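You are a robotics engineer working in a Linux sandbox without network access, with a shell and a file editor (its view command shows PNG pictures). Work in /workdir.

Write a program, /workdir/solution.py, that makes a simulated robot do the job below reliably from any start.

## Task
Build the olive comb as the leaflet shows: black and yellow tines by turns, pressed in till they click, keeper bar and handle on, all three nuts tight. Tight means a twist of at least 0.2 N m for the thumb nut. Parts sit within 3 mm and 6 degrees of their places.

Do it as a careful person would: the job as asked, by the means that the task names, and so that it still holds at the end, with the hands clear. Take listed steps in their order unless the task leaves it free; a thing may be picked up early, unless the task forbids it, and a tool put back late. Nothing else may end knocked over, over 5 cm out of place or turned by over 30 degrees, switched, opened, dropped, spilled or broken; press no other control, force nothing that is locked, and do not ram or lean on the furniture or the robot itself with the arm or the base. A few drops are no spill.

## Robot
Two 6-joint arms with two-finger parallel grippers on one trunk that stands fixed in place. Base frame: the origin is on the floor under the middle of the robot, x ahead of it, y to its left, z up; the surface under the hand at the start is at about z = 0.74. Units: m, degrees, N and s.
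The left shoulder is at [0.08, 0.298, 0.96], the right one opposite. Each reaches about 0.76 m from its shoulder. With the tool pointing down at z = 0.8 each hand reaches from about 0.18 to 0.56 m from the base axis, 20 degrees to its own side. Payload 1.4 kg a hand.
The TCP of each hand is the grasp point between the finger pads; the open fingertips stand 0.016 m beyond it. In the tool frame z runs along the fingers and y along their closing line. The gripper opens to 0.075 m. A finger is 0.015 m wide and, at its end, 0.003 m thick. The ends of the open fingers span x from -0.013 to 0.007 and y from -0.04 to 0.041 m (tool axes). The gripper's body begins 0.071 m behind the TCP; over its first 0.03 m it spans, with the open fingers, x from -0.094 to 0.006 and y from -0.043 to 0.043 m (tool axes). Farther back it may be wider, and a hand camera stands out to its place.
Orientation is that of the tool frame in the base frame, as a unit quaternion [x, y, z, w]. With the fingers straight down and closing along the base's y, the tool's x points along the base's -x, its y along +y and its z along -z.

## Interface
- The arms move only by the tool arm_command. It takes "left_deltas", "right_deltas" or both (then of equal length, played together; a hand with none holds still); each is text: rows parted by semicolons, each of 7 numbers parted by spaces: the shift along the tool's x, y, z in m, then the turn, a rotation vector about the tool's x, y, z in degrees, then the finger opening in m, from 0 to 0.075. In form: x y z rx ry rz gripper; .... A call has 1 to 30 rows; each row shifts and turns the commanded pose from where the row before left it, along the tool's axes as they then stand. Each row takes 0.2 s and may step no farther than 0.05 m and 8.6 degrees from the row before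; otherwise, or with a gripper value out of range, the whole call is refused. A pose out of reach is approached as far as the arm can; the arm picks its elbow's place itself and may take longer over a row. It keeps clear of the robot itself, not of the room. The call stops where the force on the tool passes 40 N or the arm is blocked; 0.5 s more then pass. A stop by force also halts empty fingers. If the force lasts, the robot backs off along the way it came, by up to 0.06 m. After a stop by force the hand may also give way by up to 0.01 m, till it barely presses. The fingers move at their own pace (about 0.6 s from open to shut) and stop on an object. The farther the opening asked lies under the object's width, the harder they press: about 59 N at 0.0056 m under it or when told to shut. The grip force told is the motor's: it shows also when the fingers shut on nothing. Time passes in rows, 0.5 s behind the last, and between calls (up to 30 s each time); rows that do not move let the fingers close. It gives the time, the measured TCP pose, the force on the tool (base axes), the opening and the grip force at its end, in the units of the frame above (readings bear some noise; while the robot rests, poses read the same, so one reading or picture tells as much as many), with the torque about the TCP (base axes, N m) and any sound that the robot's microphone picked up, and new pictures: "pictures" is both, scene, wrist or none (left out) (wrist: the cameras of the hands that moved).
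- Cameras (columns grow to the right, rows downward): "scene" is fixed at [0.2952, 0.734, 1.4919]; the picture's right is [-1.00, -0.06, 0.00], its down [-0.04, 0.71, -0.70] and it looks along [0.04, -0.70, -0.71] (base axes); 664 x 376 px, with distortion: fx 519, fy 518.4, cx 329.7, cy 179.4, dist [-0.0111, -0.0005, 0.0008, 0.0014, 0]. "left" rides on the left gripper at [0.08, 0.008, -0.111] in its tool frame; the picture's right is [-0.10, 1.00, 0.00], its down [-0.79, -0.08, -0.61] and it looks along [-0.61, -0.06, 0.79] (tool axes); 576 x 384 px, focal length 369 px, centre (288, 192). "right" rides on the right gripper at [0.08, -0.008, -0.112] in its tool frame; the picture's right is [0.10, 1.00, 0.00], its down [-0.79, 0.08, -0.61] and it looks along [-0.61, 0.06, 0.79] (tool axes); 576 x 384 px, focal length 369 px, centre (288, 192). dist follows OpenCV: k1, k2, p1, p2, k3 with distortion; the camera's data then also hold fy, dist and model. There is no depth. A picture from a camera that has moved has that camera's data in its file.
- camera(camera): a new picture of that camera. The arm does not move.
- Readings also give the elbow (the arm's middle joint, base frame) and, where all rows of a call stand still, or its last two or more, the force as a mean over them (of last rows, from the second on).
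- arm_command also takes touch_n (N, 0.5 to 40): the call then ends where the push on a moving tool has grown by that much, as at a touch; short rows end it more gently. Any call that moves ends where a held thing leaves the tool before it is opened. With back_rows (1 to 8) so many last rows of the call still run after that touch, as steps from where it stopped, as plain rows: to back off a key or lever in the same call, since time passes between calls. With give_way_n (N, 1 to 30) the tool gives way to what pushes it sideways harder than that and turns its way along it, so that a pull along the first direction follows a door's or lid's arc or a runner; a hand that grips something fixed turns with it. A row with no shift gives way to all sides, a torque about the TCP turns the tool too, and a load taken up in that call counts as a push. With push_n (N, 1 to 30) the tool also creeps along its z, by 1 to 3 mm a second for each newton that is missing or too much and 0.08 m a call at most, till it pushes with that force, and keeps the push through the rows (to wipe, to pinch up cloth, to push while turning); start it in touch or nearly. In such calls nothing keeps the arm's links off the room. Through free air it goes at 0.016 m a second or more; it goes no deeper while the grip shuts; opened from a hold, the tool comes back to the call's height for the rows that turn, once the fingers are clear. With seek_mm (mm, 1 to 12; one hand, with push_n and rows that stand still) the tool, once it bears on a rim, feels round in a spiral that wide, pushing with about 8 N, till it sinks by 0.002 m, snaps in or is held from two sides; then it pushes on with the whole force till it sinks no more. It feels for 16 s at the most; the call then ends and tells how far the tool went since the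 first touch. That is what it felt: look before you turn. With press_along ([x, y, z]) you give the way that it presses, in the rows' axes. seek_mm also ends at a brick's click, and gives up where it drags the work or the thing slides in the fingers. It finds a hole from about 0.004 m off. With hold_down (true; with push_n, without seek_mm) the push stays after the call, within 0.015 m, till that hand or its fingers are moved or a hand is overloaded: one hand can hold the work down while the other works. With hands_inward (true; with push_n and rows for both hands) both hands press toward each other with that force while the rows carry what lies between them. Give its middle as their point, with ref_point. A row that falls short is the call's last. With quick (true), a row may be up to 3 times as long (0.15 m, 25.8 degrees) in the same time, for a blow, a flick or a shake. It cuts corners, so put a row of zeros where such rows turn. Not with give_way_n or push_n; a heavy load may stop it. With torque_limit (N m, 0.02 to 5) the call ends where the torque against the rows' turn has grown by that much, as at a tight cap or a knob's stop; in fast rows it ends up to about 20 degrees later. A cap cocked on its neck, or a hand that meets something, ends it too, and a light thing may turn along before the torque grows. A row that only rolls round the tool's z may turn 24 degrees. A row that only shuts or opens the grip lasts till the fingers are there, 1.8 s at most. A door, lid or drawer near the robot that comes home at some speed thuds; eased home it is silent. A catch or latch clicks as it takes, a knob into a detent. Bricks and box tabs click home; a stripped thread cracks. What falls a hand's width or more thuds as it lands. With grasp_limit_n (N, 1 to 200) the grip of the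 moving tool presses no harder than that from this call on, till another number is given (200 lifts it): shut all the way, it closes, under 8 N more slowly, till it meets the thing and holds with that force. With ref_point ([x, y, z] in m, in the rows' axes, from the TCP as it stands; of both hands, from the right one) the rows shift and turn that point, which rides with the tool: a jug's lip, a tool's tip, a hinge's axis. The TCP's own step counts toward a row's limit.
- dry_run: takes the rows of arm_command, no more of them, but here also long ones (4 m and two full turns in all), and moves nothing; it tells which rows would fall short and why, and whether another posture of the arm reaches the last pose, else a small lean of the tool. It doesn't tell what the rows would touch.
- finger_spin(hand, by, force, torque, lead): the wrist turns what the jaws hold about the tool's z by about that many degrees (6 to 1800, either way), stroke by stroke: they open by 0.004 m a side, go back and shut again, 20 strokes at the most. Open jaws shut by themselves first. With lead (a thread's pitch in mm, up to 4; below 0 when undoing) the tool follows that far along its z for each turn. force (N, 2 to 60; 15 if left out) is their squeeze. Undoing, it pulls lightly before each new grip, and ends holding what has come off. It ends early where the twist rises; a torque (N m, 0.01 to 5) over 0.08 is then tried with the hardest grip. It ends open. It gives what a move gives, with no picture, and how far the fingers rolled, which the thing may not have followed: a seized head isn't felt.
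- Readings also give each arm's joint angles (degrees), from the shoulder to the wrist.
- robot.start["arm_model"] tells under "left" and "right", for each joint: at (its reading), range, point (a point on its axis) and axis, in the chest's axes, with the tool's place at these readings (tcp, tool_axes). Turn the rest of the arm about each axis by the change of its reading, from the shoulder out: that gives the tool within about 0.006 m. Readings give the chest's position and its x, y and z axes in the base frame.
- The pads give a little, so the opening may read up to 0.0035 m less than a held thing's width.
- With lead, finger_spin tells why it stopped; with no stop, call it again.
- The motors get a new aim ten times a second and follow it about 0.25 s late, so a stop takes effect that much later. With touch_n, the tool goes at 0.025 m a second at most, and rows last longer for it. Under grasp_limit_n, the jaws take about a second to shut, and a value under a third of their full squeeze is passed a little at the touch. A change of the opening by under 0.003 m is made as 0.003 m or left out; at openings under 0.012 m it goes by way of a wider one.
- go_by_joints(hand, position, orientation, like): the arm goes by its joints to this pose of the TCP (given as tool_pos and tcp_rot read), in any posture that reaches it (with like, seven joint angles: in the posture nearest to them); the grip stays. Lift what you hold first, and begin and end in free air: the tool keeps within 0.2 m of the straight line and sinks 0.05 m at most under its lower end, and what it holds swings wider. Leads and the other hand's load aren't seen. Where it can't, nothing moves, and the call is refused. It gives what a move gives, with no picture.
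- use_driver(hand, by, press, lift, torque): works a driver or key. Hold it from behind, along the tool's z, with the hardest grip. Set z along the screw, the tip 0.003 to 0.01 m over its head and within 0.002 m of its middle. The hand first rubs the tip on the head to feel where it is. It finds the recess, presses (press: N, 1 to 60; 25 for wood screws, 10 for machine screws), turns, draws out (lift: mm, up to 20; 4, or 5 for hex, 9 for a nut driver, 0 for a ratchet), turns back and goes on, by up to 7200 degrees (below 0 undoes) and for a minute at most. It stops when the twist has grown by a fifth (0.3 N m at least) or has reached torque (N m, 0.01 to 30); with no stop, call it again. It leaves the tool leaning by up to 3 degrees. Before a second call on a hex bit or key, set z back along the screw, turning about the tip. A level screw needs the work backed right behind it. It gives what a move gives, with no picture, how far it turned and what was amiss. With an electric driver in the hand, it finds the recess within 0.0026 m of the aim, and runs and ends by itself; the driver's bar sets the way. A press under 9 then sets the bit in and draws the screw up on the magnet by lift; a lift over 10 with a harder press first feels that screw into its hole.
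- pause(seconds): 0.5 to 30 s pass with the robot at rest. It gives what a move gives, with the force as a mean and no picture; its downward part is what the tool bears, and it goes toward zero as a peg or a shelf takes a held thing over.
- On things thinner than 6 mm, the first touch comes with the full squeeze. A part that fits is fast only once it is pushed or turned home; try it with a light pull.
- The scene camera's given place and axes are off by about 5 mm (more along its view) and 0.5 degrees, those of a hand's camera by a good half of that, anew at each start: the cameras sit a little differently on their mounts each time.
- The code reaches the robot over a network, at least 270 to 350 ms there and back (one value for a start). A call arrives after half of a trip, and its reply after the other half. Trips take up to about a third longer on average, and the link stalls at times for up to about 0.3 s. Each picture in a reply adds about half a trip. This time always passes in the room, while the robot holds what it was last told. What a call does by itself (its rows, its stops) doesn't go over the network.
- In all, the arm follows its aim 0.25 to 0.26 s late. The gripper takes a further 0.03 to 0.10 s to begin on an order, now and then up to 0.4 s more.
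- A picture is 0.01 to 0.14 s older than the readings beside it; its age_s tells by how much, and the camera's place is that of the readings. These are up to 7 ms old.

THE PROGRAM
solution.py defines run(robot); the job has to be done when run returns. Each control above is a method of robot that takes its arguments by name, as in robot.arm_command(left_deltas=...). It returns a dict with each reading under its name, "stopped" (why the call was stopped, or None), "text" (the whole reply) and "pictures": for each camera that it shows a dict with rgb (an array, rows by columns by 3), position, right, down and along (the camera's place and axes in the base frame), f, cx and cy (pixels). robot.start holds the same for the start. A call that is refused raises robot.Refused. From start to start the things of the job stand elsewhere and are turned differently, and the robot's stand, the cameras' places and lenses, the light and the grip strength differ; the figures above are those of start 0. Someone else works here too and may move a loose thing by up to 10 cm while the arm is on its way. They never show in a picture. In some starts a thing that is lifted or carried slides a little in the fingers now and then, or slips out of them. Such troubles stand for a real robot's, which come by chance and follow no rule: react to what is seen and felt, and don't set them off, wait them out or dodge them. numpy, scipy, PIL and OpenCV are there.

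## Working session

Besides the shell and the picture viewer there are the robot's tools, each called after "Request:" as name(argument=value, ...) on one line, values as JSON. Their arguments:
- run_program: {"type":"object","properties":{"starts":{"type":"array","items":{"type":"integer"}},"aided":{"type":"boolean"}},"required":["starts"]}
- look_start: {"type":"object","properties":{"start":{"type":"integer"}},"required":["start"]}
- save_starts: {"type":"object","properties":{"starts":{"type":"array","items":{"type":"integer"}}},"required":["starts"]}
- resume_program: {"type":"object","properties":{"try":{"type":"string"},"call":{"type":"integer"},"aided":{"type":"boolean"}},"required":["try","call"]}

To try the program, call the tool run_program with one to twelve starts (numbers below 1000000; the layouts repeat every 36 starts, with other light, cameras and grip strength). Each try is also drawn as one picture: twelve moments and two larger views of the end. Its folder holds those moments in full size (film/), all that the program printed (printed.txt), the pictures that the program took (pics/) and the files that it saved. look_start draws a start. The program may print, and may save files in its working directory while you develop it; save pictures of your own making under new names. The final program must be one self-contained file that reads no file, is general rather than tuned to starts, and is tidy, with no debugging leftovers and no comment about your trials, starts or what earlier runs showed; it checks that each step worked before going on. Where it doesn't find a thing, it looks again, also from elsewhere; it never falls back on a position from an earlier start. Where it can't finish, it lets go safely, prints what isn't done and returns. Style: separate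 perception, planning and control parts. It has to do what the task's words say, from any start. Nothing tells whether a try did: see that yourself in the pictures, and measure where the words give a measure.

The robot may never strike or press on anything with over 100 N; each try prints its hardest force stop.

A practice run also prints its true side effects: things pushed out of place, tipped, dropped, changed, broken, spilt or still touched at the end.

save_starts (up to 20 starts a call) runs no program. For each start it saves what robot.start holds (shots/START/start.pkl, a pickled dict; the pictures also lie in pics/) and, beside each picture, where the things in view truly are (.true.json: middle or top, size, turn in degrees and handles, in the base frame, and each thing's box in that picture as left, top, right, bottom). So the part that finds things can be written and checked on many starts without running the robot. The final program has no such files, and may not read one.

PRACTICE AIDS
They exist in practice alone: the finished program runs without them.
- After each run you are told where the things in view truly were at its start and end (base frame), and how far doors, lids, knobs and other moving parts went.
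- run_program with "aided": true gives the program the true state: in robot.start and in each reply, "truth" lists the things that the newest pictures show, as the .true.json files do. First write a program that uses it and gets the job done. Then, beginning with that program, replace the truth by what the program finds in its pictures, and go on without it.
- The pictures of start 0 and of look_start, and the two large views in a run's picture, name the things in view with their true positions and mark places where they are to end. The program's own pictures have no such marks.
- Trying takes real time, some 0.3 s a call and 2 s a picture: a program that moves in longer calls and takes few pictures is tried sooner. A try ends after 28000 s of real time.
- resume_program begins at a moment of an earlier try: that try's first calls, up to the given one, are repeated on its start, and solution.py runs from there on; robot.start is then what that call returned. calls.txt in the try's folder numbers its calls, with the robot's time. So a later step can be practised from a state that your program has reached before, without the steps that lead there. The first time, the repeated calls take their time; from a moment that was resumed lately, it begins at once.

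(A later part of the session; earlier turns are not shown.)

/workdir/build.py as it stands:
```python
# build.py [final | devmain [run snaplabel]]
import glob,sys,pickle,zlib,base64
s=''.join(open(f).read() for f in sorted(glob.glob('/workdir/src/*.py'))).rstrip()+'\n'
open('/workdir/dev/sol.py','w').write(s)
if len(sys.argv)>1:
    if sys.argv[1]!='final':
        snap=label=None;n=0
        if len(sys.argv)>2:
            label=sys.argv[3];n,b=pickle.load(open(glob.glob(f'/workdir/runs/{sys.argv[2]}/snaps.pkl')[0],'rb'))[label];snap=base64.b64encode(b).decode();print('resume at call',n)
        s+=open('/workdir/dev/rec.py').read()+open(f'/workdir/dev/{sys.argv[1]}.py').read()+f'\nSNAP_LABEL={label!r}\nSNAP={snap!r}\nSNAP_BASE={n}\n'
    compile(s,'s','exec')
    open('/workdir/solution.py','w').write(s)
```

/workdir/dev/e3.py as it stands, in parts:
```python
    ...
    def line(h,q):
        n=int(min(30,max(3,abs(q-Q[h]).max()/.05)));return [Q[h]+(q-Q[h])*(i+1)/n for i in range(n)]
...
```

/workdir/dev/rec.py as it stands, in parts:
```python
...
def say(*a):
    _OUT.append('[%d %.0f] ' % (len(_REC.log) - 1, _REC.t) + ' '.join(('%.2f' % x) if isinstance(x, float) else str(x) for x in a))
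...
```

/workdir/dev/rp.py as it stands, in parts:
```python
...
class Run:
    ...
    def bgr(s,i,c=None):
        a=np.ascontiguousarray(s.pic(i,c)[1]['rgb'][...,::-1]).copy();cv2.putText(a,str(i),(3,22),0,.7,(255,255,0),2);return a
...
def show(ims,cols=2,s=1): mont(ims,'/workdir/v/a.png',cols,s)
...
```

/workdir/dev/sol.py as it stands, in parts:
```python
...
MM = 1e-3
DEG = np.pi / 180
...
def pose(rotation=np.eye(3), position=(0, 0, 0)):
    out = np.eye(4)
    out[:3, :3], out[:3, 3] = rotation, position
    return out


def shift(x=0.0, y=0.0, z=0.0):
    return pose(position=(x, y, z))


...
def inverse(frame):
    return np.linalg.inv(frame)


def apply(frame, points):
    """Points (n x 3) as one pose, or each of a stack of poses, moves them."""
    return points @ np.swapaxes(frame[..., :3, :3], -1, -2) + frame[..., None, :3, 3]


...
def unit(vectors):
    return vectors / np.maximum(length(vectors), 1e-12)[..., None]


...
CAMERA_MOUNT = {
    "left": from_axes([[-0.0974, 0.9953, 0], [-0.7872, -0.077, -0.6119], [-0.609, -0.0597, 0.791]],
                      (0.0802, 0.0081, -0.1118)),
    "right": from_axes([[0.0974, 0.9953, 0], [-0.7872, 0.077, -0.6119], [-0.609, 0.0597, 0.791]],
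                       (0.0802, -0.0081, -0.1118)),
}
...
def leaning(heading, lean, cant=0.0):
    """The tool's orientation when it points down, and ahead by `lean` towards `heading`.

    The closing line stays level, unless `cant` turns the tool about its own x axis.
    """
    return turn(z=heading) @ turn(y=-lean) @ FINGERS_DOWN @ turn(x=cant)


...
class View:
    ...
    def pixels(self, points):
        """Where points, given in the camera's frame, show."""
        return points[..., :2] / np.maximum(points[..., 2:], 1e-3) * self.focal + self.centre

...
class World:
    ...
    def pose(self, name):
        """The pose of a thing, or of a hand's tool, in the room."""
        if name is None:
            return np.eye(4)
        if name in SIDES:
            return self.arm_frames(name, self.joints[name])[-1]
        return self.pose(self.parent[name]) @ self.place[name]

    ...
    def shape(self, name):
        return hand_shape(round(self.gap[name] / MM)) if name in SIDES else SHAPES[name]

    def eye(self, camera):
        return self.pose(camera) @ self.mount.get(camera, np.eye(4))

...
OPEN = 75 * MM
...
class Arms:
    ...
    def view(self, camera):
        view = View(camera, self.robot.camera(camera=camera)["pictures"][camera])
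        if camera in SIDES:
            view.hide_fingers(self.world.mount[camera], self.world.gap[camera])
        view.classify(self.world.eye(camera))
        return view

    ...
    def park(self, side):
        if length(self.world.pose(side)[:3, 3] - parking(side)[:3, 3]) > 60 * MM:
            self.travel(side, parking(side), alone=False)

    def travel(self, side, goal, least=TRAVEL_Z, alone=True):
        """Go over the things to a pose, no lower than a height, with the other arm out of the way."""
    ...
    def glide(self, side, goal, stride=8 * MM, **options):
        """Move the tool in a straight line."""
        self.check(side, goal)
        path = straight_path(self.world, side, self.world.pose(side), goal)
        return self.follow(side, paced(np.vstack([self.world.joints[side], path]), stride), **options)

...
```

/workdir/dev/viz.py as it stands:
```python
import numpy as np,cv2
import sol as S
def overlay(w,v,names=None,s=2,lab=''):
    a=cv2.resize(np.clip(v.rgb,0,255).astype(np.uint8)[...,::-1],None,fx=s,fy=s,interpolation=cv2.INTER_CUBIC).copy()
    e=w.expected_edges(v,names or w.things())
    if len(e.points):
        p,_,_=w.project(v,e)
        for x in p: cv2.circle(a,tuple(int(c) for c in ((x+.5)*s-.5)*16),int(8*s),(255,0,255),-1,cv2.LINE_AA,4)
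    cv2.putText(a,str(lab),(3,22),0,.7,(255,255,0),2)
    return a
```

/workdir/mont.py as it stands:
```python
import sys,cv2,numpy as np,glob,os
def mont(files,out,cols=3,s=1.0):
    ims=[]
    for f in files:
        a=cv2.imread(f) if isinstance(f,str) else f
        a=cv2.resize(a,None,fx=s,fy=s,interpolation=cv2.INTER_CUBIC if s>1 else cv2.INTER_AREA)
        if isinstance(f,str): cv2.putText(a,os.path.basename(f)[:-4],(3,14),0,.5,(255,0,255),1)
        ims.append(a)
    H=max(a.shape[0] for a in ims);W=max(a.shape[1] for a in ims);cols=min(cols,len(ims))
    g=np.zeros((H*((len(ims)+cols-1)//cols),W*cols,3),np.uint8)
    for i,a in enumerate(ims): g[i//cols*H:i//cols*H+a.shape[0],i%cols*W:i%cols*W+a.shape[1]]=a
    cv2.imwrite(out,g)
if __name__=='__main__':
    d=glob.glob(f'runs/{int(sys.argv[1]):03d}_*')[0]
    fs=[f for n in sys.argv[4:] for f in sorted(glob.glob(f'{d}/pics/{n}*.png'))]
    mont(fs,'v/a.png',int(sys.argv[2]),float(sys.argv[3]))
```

View /workdir/runs/012_start11/film.png

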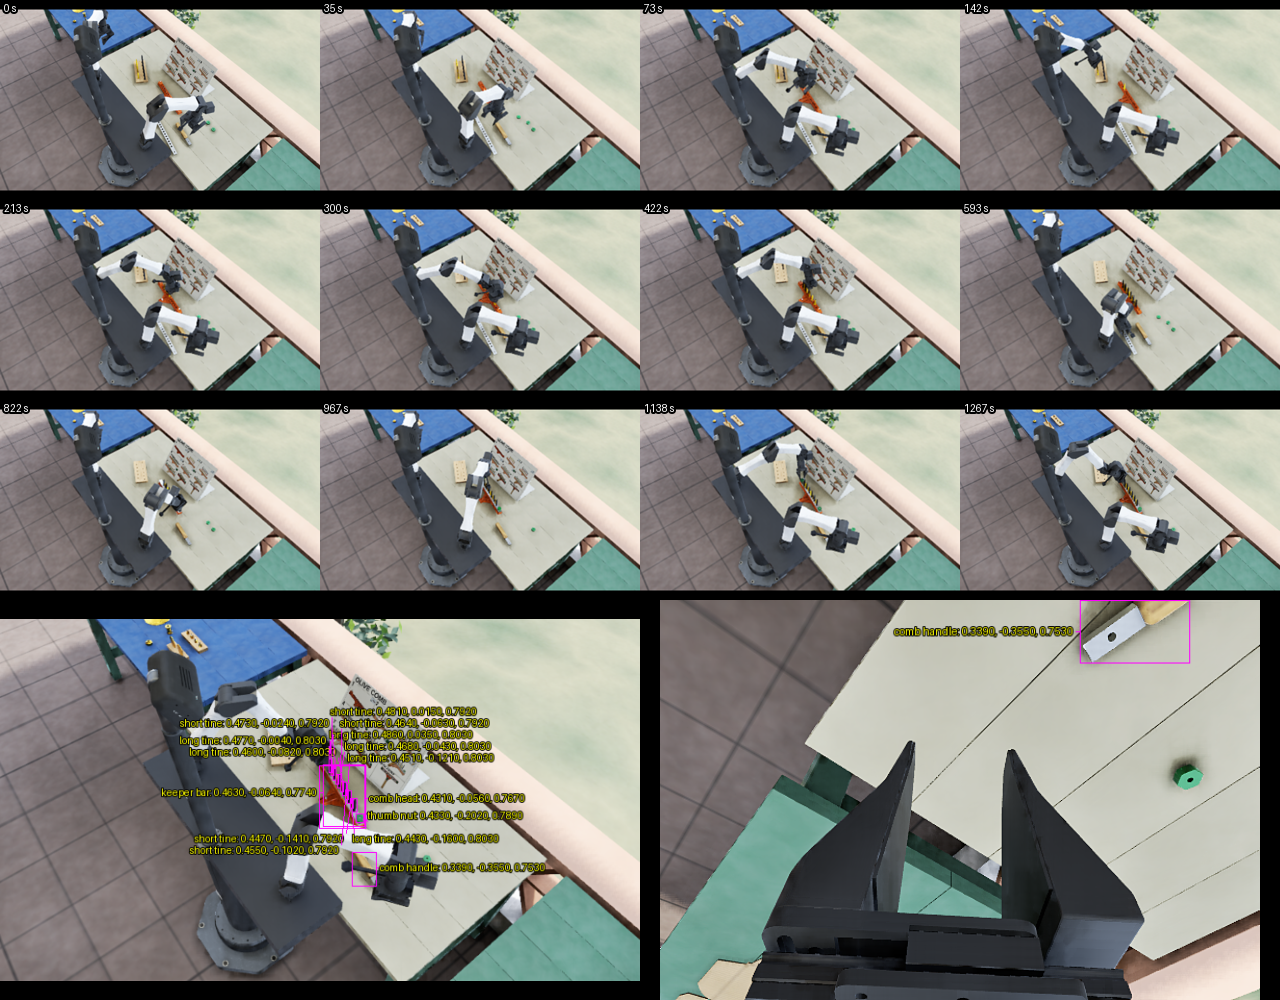

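```bash
cd /workdir && for s in 20 13 16; do echo == $s; grep "SNAP\|TROUBLE\|TEXT" runs/012_start$s/out.txt | grep -v "heard: snap\|SNAP trouble" | cut -c1-100 | tr '\n' ';'; echo; grep -v "^ \|^$\|^<" runs/012_start$s/out.txt | tail -32 | sed 's/bias.*F/F/' | cut -c1-150; done
```

```text
== 20
[26 52] SNAP surveyed;[37 91] SNAP yellow tine 5;[53 127] SNAP yellow tine 4;[68 161] SNAP yellow tine 3;[85 197] SNAP yellow tine 2;[98 230] SNAP yellow tine 1;[112 265] SNAP black tine 6;[133 304] SNAP black tine 5;[149 340] SNAP black tine 4;[168 380] SNAP black tine 3;[184 418] SNAP black tine 2;[200 458] SNAP black tine 1;[221 502] SNAP bar;[241 550] SNAP nut 1;[254 579] SNAP turn nut 1;[350 834]   TEXT stopped in row 4 (left hand): the torque grew by the amount asked; the commanded po;[350 834] SNAP snug nut 1;[352 836] SNAP nut 2;[414 966] TROUBLE the nut 2 does not go in;    main(job, rec, SNAP_LABEL if resumed else None);
[392 925]     glide r [514. 188. 817.] lean 55 miss [-1.2 -1.2 -1. ] F [-8.9, -11.0, 0.9] gap 26.0
[393 926]     glide r [514. 188. 817.] lean 55 miss [-0.9 -1.1 -0.4] F [-3.4, -5.2, 1.1] gap 26.0
[394 927]     glide r [514. 188. 817.] lean 55 miss [-0.7 -1.3 -1. ] F [-4.0, -4.8, 1.7] gap 26.0
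[395 929]     glide r [514. 188. 817.] lean 55 miss [ 1.1 -0.4  0.6] F [-1.0, -1.0, -0.8] gap 26.0
[396 930]     glide r [514. 188. 817.] lean 55 miss [0.7 0.7 1.5] F [2.1, 2.3, -1.4] gap 26.0
[397 932]     glide r [514. 188. 798.] lean 55 miss [ 2.8  2.7 14.8] F [-3.4, -6.3, 4.3] gap 26.0
[397 932] < lower 0.0138
[398 933]     glide r [517. 190. 817.] lean 57 miss [-0.3 -0.7 -2.4] F [0.7, 0.2, -1.5] gap 26.0
[398 933] > lower right 6 head (-0.143 0.000 0) 0.0130
[399 938]     travel r [443. 127. 883.] lean 55 miss [ 0.2 -0.2  3.5] F [0.2, 0.3, 1.5] gap 26.0
[400 938]   track right nut 2 True 32/32 [ 0. -0. -0.] [-0.  0. -0.] arm [0. 0. 0.]
[400 938]   track right head True 152/167 [ 0.4 -0.7  0. ] [-0. -0.  0.] arm [ 0.3 -0.   0.2]
[401 943]     travel r [514. 188. 817.] lean 55 miss [ 3.  11.4 23.1] F [0.7, -0.3, 3.2] gap 26.0
[402 945]     glide r [514. 188. 817.] lean 55 miss [ 6.9 10.8 20.2] F [-3.8, -2.8, 4.3] gap 26.0
[403 948]     glide r [514. 188. 817.] lean 55 miss [ 8.4 11.4 19.8] F [5.3, 7.0, 3.7] gap 26.0
[404 950]     glide r [514. 188. 817.] lean 55 miss [ 1.7 -2.5 -5.7] F [4.9, 5.7, 3.8] gap 26.0
[405 951]     glide r [514. 188. 817.] lean 55 miss [-0.9 -3.4 -6.3] F [0.4, 0.3, 0.8] gap 26.0
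[406 953]     glide r [514. 188. 817.] lean 55 miss [-1.1 -2.5 -5.6] F [2.7, 2.7, 1.3] gap 26.0
[407 953]   track right nut 2 True 19/23 19/23 [ 0.  0. -0.] [ 0.  0. -0.] arm [0. 0. 0.]
[407 953]   track right head True 366/422 [ 1.3 -1.   0. ] [-0.  -0.   0.2] arm [ 0.9  0.1 -0. ]
[408 956]     glide r [512. 188. 817.] lean 55 miss [ 0.2 -2.  -5.3] F [4.0, 3.8, 0.0] gap 26.0
[409 958]     glide r [512. 188. 817.] lean 55 miss [-0.8 -2.  -5.5] F [-3.4, -4.6, 0.1] gap 26.0
[410 959]     glide r [512. 188. 817.] lean 55 miss [-2.4 -3.  -5.6] F [2.7, 1.1, -0.6] gap 26.0
[411 961]     glide r [512. 188. 817.] lean 55 miss [-2.7 -3.2 -5.1] F [-3.7, -4.5, -1.3] gap 26.0
[412 962]     glide r [512. 188. 817.] lean 55 miss [-2.6 -3.  -5.1] F [0.1, 0.2, -1.3] gap 26.0
[413 964]     glide r [512. 188. 798.] lean 55 miss [ 3.5  2.7 14.5] F [-5.8, -6.7, 5.6] gap 26.0
[413 964] < lower 0.0135
[414 966]     glide r [515. 190. 817.] lean 56 miss [-2.3 -2.5 -4.7] F [0.4, -0.1, -0.2] gap 26.0
[414 966] TROUBLE the nut 2 does not go in
[414 966] SNAP trouble415
[414 966] Traceback (most recent call last):
[414 966] real time 1331.50 cpu 89.18 pictures 86
== 13
[59 133] SNAP surveyed;[75 182] SNAP yellow tine 5;[92 222] SNAP yellow tine 4;[109 260] SNAP yellow tine 3;[124 297] SNAP yellow tine 2;[138 334] SNAP yellow tine 1;[157 377] SNAP black tine 6;[172 412] SNAP black tine 5;[189 449] SNAP black tine 4;[207 488] SNAP black tine 3;[224 526] SNAP black tine 2;[243 567] SNAP black tine 1;[257 604] SNAP bar;[282 664] SNAP nut 2;[296 695] SNAP turn nut 2;[394 950]   TEXT stopped in row 8 (right hand): the torque grew by the amount asked; the commanded p;[394 950] SNAP snug nut 2;[396 952] SNAP nut 3;[404 974] TROUBLE the head is not where it was;    main(job, rec, SNAP_LABEL if resumed else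 None);
[340 812]     glide r [ 436. -153.  805.] lean 0 miss [ 1.2  0.1 -0.5] F [1.8, 0.9, -1.1] gap 35.5
[341 813]     glide r [ 436. -153.  805.] lean 0 miss [ 0.5 -0.1  2.7] F [8.5, 2.9, -1.5] gap 35.5
[342 815]     glide r [ 436. -153.  805.] lean 0 miss [-0.1 -0.2 -0.6] F [-2.2, -1.1, -0.3] gap 35.5
[359 862]     travel r [ 436. -153.  859.] lean 0 miss [-0.4  1.   0.1] F [-0.7, -0.7, -1.3] gap 36.5
[360 862]   track right head True 358/403 [-1.9  0.5  0. ] [ 0.  -0.  -0.6] arm [-0.1 -0.2 -0.4]
[361 866]     travel r [ 434. -153.  804.] lean 0 miss [ 0.3 -0.2  1.1] F [0.5, 0.2, 1.4] gap 36.5
[378 913]     travel r [ 434. -153.  857.] lean 0 miss [-0.2  1.3  1.4] F [-8.3, -4.6, -1.6] gap 35.5
[379 913]   track right head True 357/409 [-1.4  0.8  0. ] [ 0.  -0.  -0.7] arm [-0.1 -0.1  0.1]
[380 917]     travel r [ 432. -152.  802.] lean 0 miss [0.4 1.2 0.6] F [0.6, 0.3, 0.7] gap 35.5
[381 918]     glide r [ 432. -152.  802.] lean 0 miss [-1.6  0.  -1.7] F [-5.7, -2.4, 1.4] gap 35.5
[382 919]     glide r [ 432. -152.  802.] lean 0 miss [0.7 0.5 1.8] F [3.0, 1.1, -0.7] gap 35.5
[383 921]     glide r [ 432. -152.  802.] lean 0 miss [-1.  -0.4 -0.7] F [-2.6, -0.7, 1.5] gap 35.5
[384 922]     glide r [ 432. -152.  802.] lean 0 miss [ 0.6  0.2 -0.9] F [-0.5, -0.2, -0.2] gap 35.5
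[394 950]   TEXT stopped in row 8 (right hand): the torque grew by the amount asked; the commanded pose is now the measured one 
[394 950] < tighten (right arr9)
[394 950] SNAP snug nut 2
[395 950] [([0.426, -0.15, 0.789], -8.0, 0)] [([0.364, -0.021, 0.774], 116.0, 0)] 40.51
[396 952] SNAP nut 3
[396 952] > take nut 3 (1 1 23)
[397 958]     travel r [ 452. -397.  831.] lean 0 miss [ 2.4 -0.1  0.6] F [0.6, 0.5, 1.5] gap 36.5
[398 958]   track right nut 3 True 41/47 [-0.1  0.2 -0. ] [ 0.  0. -0.] arm [ 0.2 -0.2  0.1]
[399 962]     travel r [ 452. -397.  761.] lean 0 miss [1.3 0.1 0.9] F [-5.0, 2.3, 2.0] gap 43.4
[400 962]   track right nut 3 True 60/67 [ 0.2  0.1 -0. ] [ 0. -0. -0.] arm [-0.1 -0.5  0. ]
[401 965] < take (right 1)
[401 965] > lower right 1 head (-0.143 0.000 0) 0.0130
[403 974]     travel r [259.  75. 874.] lean 0 miss [ 1.1 -2.1  0.9] F [0.4, 0.3, 0.6] gap 26.2
[404 974]   track right nut 3 True 39/46 40/46 [-0.5  0.  -0.3] [0. 0. 0.] arm [0. 0. 0.]
[404 974]   track right head False 7/140 9/138 [0. 0. 0.] [-0.  0.  0.] arm [0. 0. 0.]
[404 974] TROUBLE the head is not where it was
[404 974] SNAP trouble405
[404 974] Traceback (most recent call last):
[404 974] real time 1146.52 cpu 100.05 pictures 96
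== 16
[40 80] SNAP surveyed;[51 124] SNAP yellow tine 5;[61 149] TROUBLE the head is not where it was;    main(job, rec, SNAP_LABEL if resumed else None);
[41 98]     travel l [ 200.  500. 1000.] lean 0 miss [ 0.1 -0.7 -0.4] F [3.3, 4.0, 1.2] gap 75.0
[42 105]     travel r [543. -41. 812.] lean 40 miss [-2.7  0.3 -0.8] F [1.0, 1.2, 1.7] gap 75.0
[43 105]   track right head True 470/606 461/608 [ 0.1 -0.4 -0. ] [-0.  -0.   0.6] arm [-0.1 -1.2 -0.2]
[44 108]     travel r [588. -46. 758.] lean 40 miss [ 0.7 -0.5 -1.1] F [-5.2, -2.5, 0.0] gap 48.0
[45 108]   track right head True 380/599 382/602 [-0.5 -0.1  0. ] [ 0.   0.  -0.1] arm [-0.1 -0.1  0.3]
[46 111] < take (right 12)
[46 111] > lower right 12 None (0.341 -0.021 119) 0.0000
[47 116]     travel r [399.  12. 763.] lean 40 miss [-4.3 -2.8 -3.9] F [-1.5, -1.0, -0.8] gap 31.6
[48 117]     glide r [399.  12. 757.] lean 40 miss [0.7 0.5 1.2] F [-5.6, -2.9, 0.2] gap 31.6
[48 117] < lower 0.0002
[48 117] > let_go right 12 None (0.341 -0.021 119)
[49 119] > find_again head
[50 124]     travel r [ 256. -115. 1000.] lean 12 miss [4.  0.5 2.3] F [-0.3, 0.2, -1.4] gap 40.6
[51 124]   track right head True 401/458 [0.1 0.4 0. ] [ 0.   0.  -0.1] arm [ 0.3  0.1 -0.6]
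[51 124] SNAP yellow tine 5
[51 124] > take yellow tine 5 (0 2 2)
[52 129]     travel r [ 200. -500. 1000.] lean 0 miss [ 1.1 -2.2  0.7] F [-1.0, 1.7, -1.7] gap 40.6
[53 134]     travel l [405. 215. 864.] lean 22 miss [0.7 1.7 1. ] F [0.4, -0.3, 0.6] gap 75.0
[54 134]   track left rack True 341/373 [-0.6 -0.7  0. ] [-0.   0.   0.1] arm [-1.5  1.1 -0.6]
[55 140]     travel l [425. 199. 799.] lean 22 miss [-1.2  0.   0.2] F [-1.3, 0.8, 1.1] gap 25.1
[56 140]   track left rack True 417/482 [-0.3  1.4  0. ] [-0.  0.  0.] arm [ 1.5  0.2 -1.1]
[57 142]     glide l [426. 199. 799.] lean 22 miss [ 1.1  0.5 -0. ] F [2.3, -0.4, -1.4] gap 25.1
[58 143]     glide l [426. 199. 799.] lean 22 miss [ 0.2  0.3 -0.2] F [2.3, -1.2, -0.4] gap 25.1
[59 144] < take (left 2)
[59 144] > lower left 2 head (-0.080 0.000 0) 0.0110
[60 149]     travel l [370. -72. 874.] lean 22 miss [-2.   1.3 -1.9] F [-2.9, 4.8, -2.6] gap 9.0
[61 149]   track left yellow tine 5 True 42/53 45/49 [ 1.5 -0.  -0.5] [-0.  -2.2  0. ] arm [0. 0. 0.]
[61 149]   track left head False 82/135 86/136 [0. 0. 0.] [ 0.  0. -0.] arm [0. 0. 0.]
[61 149] TROUBLE the head is not where it was
[61 149] SNAP trouble62
[61 149] Traceback (most recent call last):
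[61 149] real time 142.38 cpu 29.55 pictures 28
```

```bash
cd /workdir/dev && export OMP_NUM_THREADS=1 && cat rp.py && python rp.py 012_start16 2 1 51 61 && cp ../v/a.png ../v/b.png && python rp.py 012_start13 2 1 395 404 && cp ../v/a.png ../v/c.png && python rp.py 012_start20 2 1 400 407 && python -c "
import cv2,numpy as np
cv2.imwrite('../v/a.png',np.vstack([cv2.imread('../v/%s.png'%c) for c in 'bca']))"; grep -n "" ../runs/012_start20/out.txt | sed -n '/SNAP nut 2/,+32p' | cut -c1-190
```

```text
import pickle,glob,zlib,sys,os,numpy as np,cv2,json
sys.path.insert(0,'/workdir');sys.path.insert(0,'/workdir/dev')
from mont import mont
from sol import *
import sol as S
from viz import overlay
np.set_printoptions(precision=2,suppress=True,linewidth=200)
class U(pickle.Unpickler):
    def find_class(s,m,n): return getattr(S,n) if m in('solution','__main__','solx') else super().find_class(m,n)
def loads(b):
    import io;return U(io.BytesIO(b)).load()
class Run:
    def __init__(s,run):
        s.d=sorted(glob.glob(f'/workdir/runs/{run}*'))[0] if not os.path.isdir(f'/workdir/runs/{run}') else f'/workdir/runs/{run}';s.L=pickle.load(open(s.d+'/log.pkl','rb'))
        s.P=[i for i,(n,k,r) in enumerate(s.L) if r.get('pictures')]
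    def pic(s,i,c=None):
        r=s.L[i][2];c=c or list(r['pictures'])[0];p=dict(r['pictures'][c])
        if p['rgb'] is None: p['rgb']=cv2.imread(sorted(glob.glob(f'{s.d}/pics/*_{c}.png'),key=lambda f:int(os.path.basename(f).split('_')[0]))[-sum(1 for k in s.P if k>=i and c in s.L[k][2]['pictures'])])[...,::-1]
        return c,p
    def bgr(s,i,c=None):
        a=np.ascontiguousarray(s.pic(i,c)[1]['rgb'][...,::-1]).copy();cv2.putText(a,str(i),(3,22),0,.7,(255,255,0),2);return a
    def world(s,i):
        w=World.__new__(World);w.__dict__.update(loads(zlib.decompress(s.L[i][2]['world'])));s.read(w,i);return w
    def read(s,w,i):
        a=Arms.__new__(Arms);a.world=w
        while 'left_tool_pos' not in s.L[i][2]: i-=1
        a.take_readings(s.L[i][2])
    def view(s,i,w=None,c=None):
        w=w or s.world(i);c,p=s.pic(i,c);v=View(c,p)
        if c in SIDES: v.hide_fingers(w.mount[c],w.gap[c])
        v.classify(w.eye(c));return w,v
def show(ims,cols=2,s=1): mont(ims,'/workdir/v/a.png',cols,s)
if __name__=='__main__':
    R=Run(sys.argv[1]);print(R.P);show([R.bgr(int(i)) for i in sys.argv[4:]],int(sys.argv[2]),float(sys.argv[3]))
[0, 2, 5, 7, 9, 11, 13, 15, 17, 19, 21, 23, 25, 27, 29, 31, 33, 36, 38, 40, 43, 45, 51, 54, 56, 61]
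[0, 2, 5, 7, 9, 11, 13, 15, 17, 19, 21, 23, 25, 27, 29, 31, 33, 35, 37, 39, 41, 43, 45, 47, 49, 51, 53, 55, 57, 59, 62, 64, 75, 78, 80, 83, 86, 94, 96, 99, 102, 111, 113, 116, 118, 126, 128, 131, 133, 140, 142, 145, 149, 159, 161, 166, 168, 174, 176, 181, 183, 191, 193, 197, 202, 209, 211, 214, 216, 226, 228, 234, 236, 245, 247, 250, 252, 261, 263, 271, 274, 285, 287, 290, 292, 298, 317, 337, 360, 379, 395, 398, 400, 404]
[0, 2, 5, 7, 9, 11, 13, 15, 17, 19, 22, 24, 26, 28, 30, 37, 39, 41, 45, 47, 55, 57, 61, 63, 70, 72, 76, 79, 87, 89, 92, 95, 100, 102, 106, 109, 114, 116, 120, 127, 135, 137, 141, 144, 151, 153, 157, 160, 170, 172, 176, 179, 186, 188, 192, 196, 203, 205, 209, 214, 224, 226, 230, 233, 243, 245, 249, 251, 257, 277, 296, 317, 338, 351, 355, 357, 360, 367, 376, 379, 388, 391, 400, 407]
386:[352 836] SNAP nut 2
387:[352 836] > take nut 2 (1 6 0)
388:[353 843]     travel l [ 200.  500. 1000.] lean 0 miss [-3.6 -0.3 -1.3] bias [-0.8  0.9 -1.   0.6  0.2  0.5] [0.8 1.1 1.1 1.2 0.7 0.6] F [2.2, 0.8, 0.3] gap 36.4
389:[354 849]     travel r [ 555. -330.  805.] lean 48 miss [ 1.3  2.4 -1. ] bias [-0.4 -0.1  0.2 -0.2 -0.2  0.4] [0.7 1.  1.1 1.2 0.8 0.3] F [-0.1, -0.3, 0.6] gap 36.2
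390:[355 849]   track right nut 2 True 43/43 [0.2 0.3 0. ] [ 0.  0. -0.] arm [-0.6  0.3 -0.8]
391:[356 852]     travel r [ 607. -330.  758.] lean 48 miss [-0.  -0.4  0.8] bias [-0.4  0.   0.1 -0.2 -0.1  0.4] [0.7 1.  1.1 1.2 0.8 0.3] F [2.8, -0.1, 0.8] gap 43.2
392:[357 852]   track right nut 2 True 35/53 34/54 [-0.4  0.1  0. ] [ 0.  0. -0.] arm [ 0.  -0.4 -0.8]
393:[358 854] < take (right 6)
394:[358 854] > lower right 6 head (-0.143 0.000 0) 0.0130
395:[359 861]     travel r [461. 143. 882.] lean 48 miss [ 1.3 -0.6 -1. ] bias [-0.3 -0.  -0.3  0.5 -0.   0.1] [0.7 1.  1.1 1.2 0.8 0.3] F [-2.4, -2.7, -0.3] gap 26.2
396:[360 861]   track right nut 2 True 18/31 28/28 [ 2.   0.  -0.2] [ 0.  -1.7 -0. ] arm [0. 0. 0.]
397:[360 861]   track right head True 158/173 [0.8 0.5 0. ] [ 0.   0.  -1.5] arm [-0.7  0.3 -0.7]
398:[361 867]     travel r [519. 188. 816.] lean 46 miss [ 0.6  6.8 13.8] bias [-0.5  0.8 -0.   1.2  0.2  0. ] [0.7 1.  1.1 1.1 0.8 0.3] F [1.0, 1.9, -0.1] gap 26.0
399:[362 869]     glide r [519. 188. 816.] lean 46 miss [ 4.5  7.1 10.8] bias [-0.6  1.4 -0.7  1.8  0.2 -0. ] [0.8 1.3 1.7 1.9 0.8 0.3] F [2.8, 3.2, 1.8] gap 26.0
400:[363 871]     glide r [519. 188. 816.] lean 46 miss [ 2.5  0.6 -5.2] bias [-0.5  1.2 -1.3  2.4 -0.  -0.1] [0.7 1.3 1.9 2.1 0.8 0.3] F [9.4, 10.2, -0.3] gap 26.0
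401:[364 873]     glide r [519. 188. 816.] lean 46 miss [-1.6 -4.   0.3] bias [-0.4  1.4 -1.2  1.8 -0.1 -0.1] [0.8 1.2 1.8 2.  0.8 0.3] F [8.4, 8.3, -0.8] gap 26.0
402:[365 874]     glide r [519. 188. 816.] lean 46 miss [ 0.3 -1.4 -4.1] bias [-0.4  1.5 -1.7  2.4 -0.   0. ] [0.8 1.3 1.3 1.3 0.8 0.3] F [2.4, 3.7, 1.9] gap 26.0
403:[366 876]     glide r [519. 188. 816.] lean 46 miss [-0.3 -2.3 -5. ] bias [-0.3  1.6 -2.3  2.8 -0.  -0. ] [0.8 1.3 1.6 1.6 0.8 0.3] F [-11.2, -11.4, 1.9] gap 26.0
404:[367 876]   track right nut 2 True 22/22 [ 2.8 -0.  -3. ] [-0.   9.2  0. ] arm [0. 0. 0.]
405:[367 876]   track right head True 359/404 [ 0.4 -0.3  0. ] [ 0.   0.  -0.1] arm [-0.3  0.3  1. ]
406:[368 880]     glide r [514. 184. 817.] lean 56 miss [ 1.7 -0.5 -2.8] bias [-0.3  0.9 -1.3  1.8  0.1  0.1] [0.8 1.3 1.7 1.7 0.7 0.3] F [9.4, 10.1, -1.3] gap 26.0
407:[369 881]     glide r [514. 184. 817.] lean 56 miss [ 0.7 -1.2 -3.9] bias [-0.3  0.4 -0.7  1.2  0.2  0.2] [0.8 1.3 1.7 1.7 0.8 0.3] F [2.1, 1.5, -1.0] gap 26.0
408:[370 882]     glide r [514. 184. 817.] lean 56 miss [ 0.  -1.  -3.4] bias [-0.2  0.1 -0.4  0.8  0.2  0.2] [0.8 1.3 1.7 1.7 0.8 0.3] F [2.3, 1.2, -1.4] gap 26.0
409:[371 884]     glide r [514. 184. 817.] lean 56 miss [-0.4 -1.3 -3. ] bias [-0.2 -0.  -0.4  0.7  0.2  0. ] [0.8 1.3 1.7 1.7 0.8 0.3] F [2.8, 1.5, -1.5] gap 26.0
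410:[372 885]     glide r [514. 184. 817.] lean 56 miss [-0.1 -1.  -0.4] bias [-0.2  0.  -0.5  0.7  0.2  0.1] [0.8 1.3 1.8 1.7 0.8 0.3] F [3.7, 3.8, -0.1] gap 26.0
411:[373 887]     glide r [514. 184. 798.] lean 56 miss [ 2.6  3.3 16.4] bias [-0.2  0.  -0.5  0.7  0.2  0.1] [0.8 1.3 1.8 1.7 0.8 0.3] F [-1.9, -2.7, 4.6] gap 26.0
412:[373 887] < lower 0.0154
413:[374 889]     glide r [517. 187. 817.] lean 57 miss [-0.6 -1.4 -1.4] bias [-0.2  0.  -0.6  0.5  0.4  0.1] [0.8 1.3 1.8 1.5 0.9 0.3] F [0.4, -0.5, -1.9] gap 26.0
414:[374 889] > lower right 6 head (-0.143 0.000 0) 0.0130
415:[375 893]     travel r [441. 123. 882.] lean 56 miss [-3.   2.5  0.1] bias [-0.5  0.1 -0.5  0.3  0.2  0. ] [0.8 1.3 1.8 1.5 0.9 0.3] F [-0.3, -0.7, 0.3] gap 26.0
416:[376 893]   track right nut 2 True 29/29 [ 0.7 -0.  -0.1] [-0.  -0.4  0. ] arm [0. 0. 0.]
417:[376 893]   track right head True 177/199 [-1.1  0.2  0. ] [-0.  -0.   0.1] arm [-0.1 -0.3  0. ]
418:[377 899]     travel r [514. 185. 817.] lean 55 miss [0.  2.3 2.1] bias [-0.5  0.1 -0.5  0.7  0.3  0.1] [0.8 1.3 1.8 1.5 0.9 0.3] F [-0.8, -1.3, 1.1] gap 26.0
```

View /workdir/v/a.png

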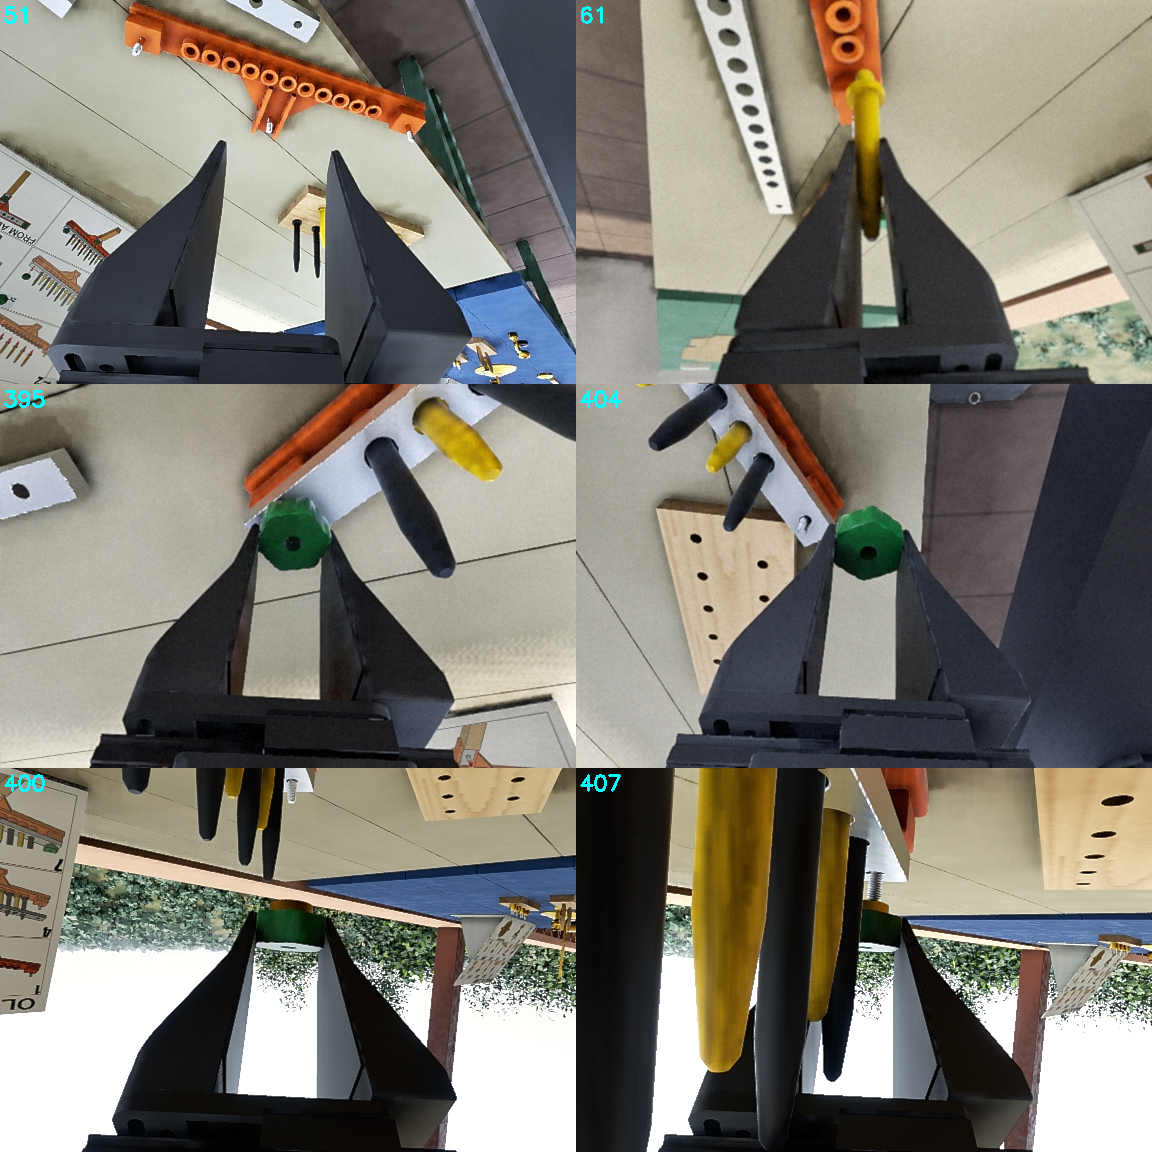

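```bash
cd /workdir && cat > dev/x5.py <<'E'
def main(job, rec, label):
    w, a = job.world, job.arms
    a.park('right')
    p = np.array([0.40, 0.15, 0.95])
    def lt(h, lean):
        return shift(*p) @ leaning(h*DEG, lean*DEG) @ shift(-0.04, 0, 0.10)
    a.travel('left', lt(-15, 25), alone=False)
    sight = CAMERA_MOUNT['right'] @ shift(*(unit(np.array([0, -0.25, 1])) * 0.30))
    a.opening['right'] = OPEN
    a.travel('right', shift(*p) @ leaning(75*DEG, 50*DEG) @ shift(*-sight[:3, 3]), alone=False)
    a.view('right')
    for h, lean in ((-15, 0), (-15, 50), (25, 10), (70, 0), (-50, 10), (-100, 0)):
        try:
            a.glide('left', lt(h, lean), 20*MM); a.view('right')
        except Trouble as t: say(t)
E
python build.py x5 012_start11 surveyed
```

```text
resume at call 32
```

Request:
resume_program(try="012_start11", call=32)

```text
start 11: the program ran to its end; ended at 116 s after 16 calls; force stops 0; side effects: none; picture: runs/013_start11/film.png
truly, at the start (base frame, m): comb head middle [0.423, -0.053, 0.767], turned -100.0 degrees; keeper bar middle [0.239, -0.279, 0.746], turned -103.0 degrees; comb handle middle [0.339, -0.355, 0.753], turned 169.0 degrees; long tine middle [0.497, 0.35, 0.794], turned -119.0 degrees; long tine middle [0.48, 0.318, 0.794], turned -119.0 degrees; long tine middle [0.462, 0.287, 0.794], turned -119.0 degrees; long tine middle [0.444, 0.255, 0.794], turned -119.0 degrees; long tine middle [0.427, 0.224, 0.794], turned -119.0 degrees; long tine middle [0.409, 0.193, 0.794], turned -119.0 degrees; short tine middle [0.447, 0.357, 0.783], turned -119.0 degrees; short tine middle [0.429, 0.326, 0.783], turned -119.0 degrees; short tine middle [0.411, 0.295, 0.783], turned -119.0 degrees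; short tine middle [0.394, 0.263, 0.783], turned -119.0 degrees; short tine middle [0.376, 0.232, 0.783], turned -119.0 degrees; thumb nut middle [0.514, -0.32, 0.748], turned 20.0 degrees; thumb nut middle [0.536, -0.395, 0.748], turned 138.0 degrees
truly, at the end (base frame, m): comb head middle [0.423, -0.053, 0.767], turned -100.0 degrees; keeper bar middle [0.239, -0.279, 0.746], turned -103.0 degrees; comb handle middle [0.339, -0.355, 0.753], turned 169.0 degrees; long tine middle [0.462, 0.287, 0.794], turned -119.0 degrees; long tine middle [0.445, 0.255, 0.794], turned -119.0 degrees; long tine middle [0.427, 0.224, 0.794], turned -119.0 degrees; short tine middle [0.394, 0.263, 0.783], turned -119.0 degrees; short tine middle [0.376, 0.232, 0.783], turned -119.0 degrees; thumb nut middle [0.514, -0.32, 0.748], turned 20.0 degrees; thumb nut middle [0.536, -0.395, 0.748], turned 138.0 degrees; thumb nut middle [0.527, -0.456, 0.748], turned 161.0 degrees; tine board middle [0.432, 0.283, 0.748], turned -119.0 degrees; olive comb leaflet middle [0.691, 0.0, 0.873], turned -89.0 degrees
```

```bash
cd /workdir/dev && export OMP_NUM_THREADS=1 && cat viz.py && cat > t_hand.py <<'E'
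from rp import *
R=Run('013_start11');print(R.P)
ims=[]
for i in R.P[1:] if R.P[0]==0 else R.P:
    w,v=R.view(i);im=cv2.resize(R.bgr(i),None,fx=1.5,fy=1.5)
    im=(255*(im/255.)**0.6).astype(np.uint8)
    sh=w.shape('left');T=inverse(w.eye('right'))@w.pose('left')
    for a,b in zip(v.pixels(apply(T,sh.starts)),v.pixels(apply(T,sh.ends))):
        cv2.line(im,tuple((a*1.5).astype(int)),tuple((b*1.5).astype(int)),(0,0,255),1)
    ims.append(im[:400,130:730])
show(ims,3,1)
E
python t_hand.py
```

```text
import numpy as np,cv2
import sol as S
def overlay(w,v,names=None,s=2,lab=''):
    a=cv2.resize(np.clip(v.rgb,0,255).astype(np.uint8)[...,::-1],None,fx=s,fy=s,interpolation=cv2.INTER_CUBIC).copy()
    e=w.expected_edges(v,names or w.things())
    if len(e.points):
        p,_,_=w.project(v,e)
        for x in p: cv2.circle(a,tuple(int(c) for c in ((x+.5)*s-.5)*16),int(8*s),(255,0,255),-1,cv2.LINE_AA,4)
    cv2.putText(a,str(lab),(3,22),0,.7,(255,255,0),2)
    return a
[0, 3, 5, 7, 9, 11, 14, 16]
```

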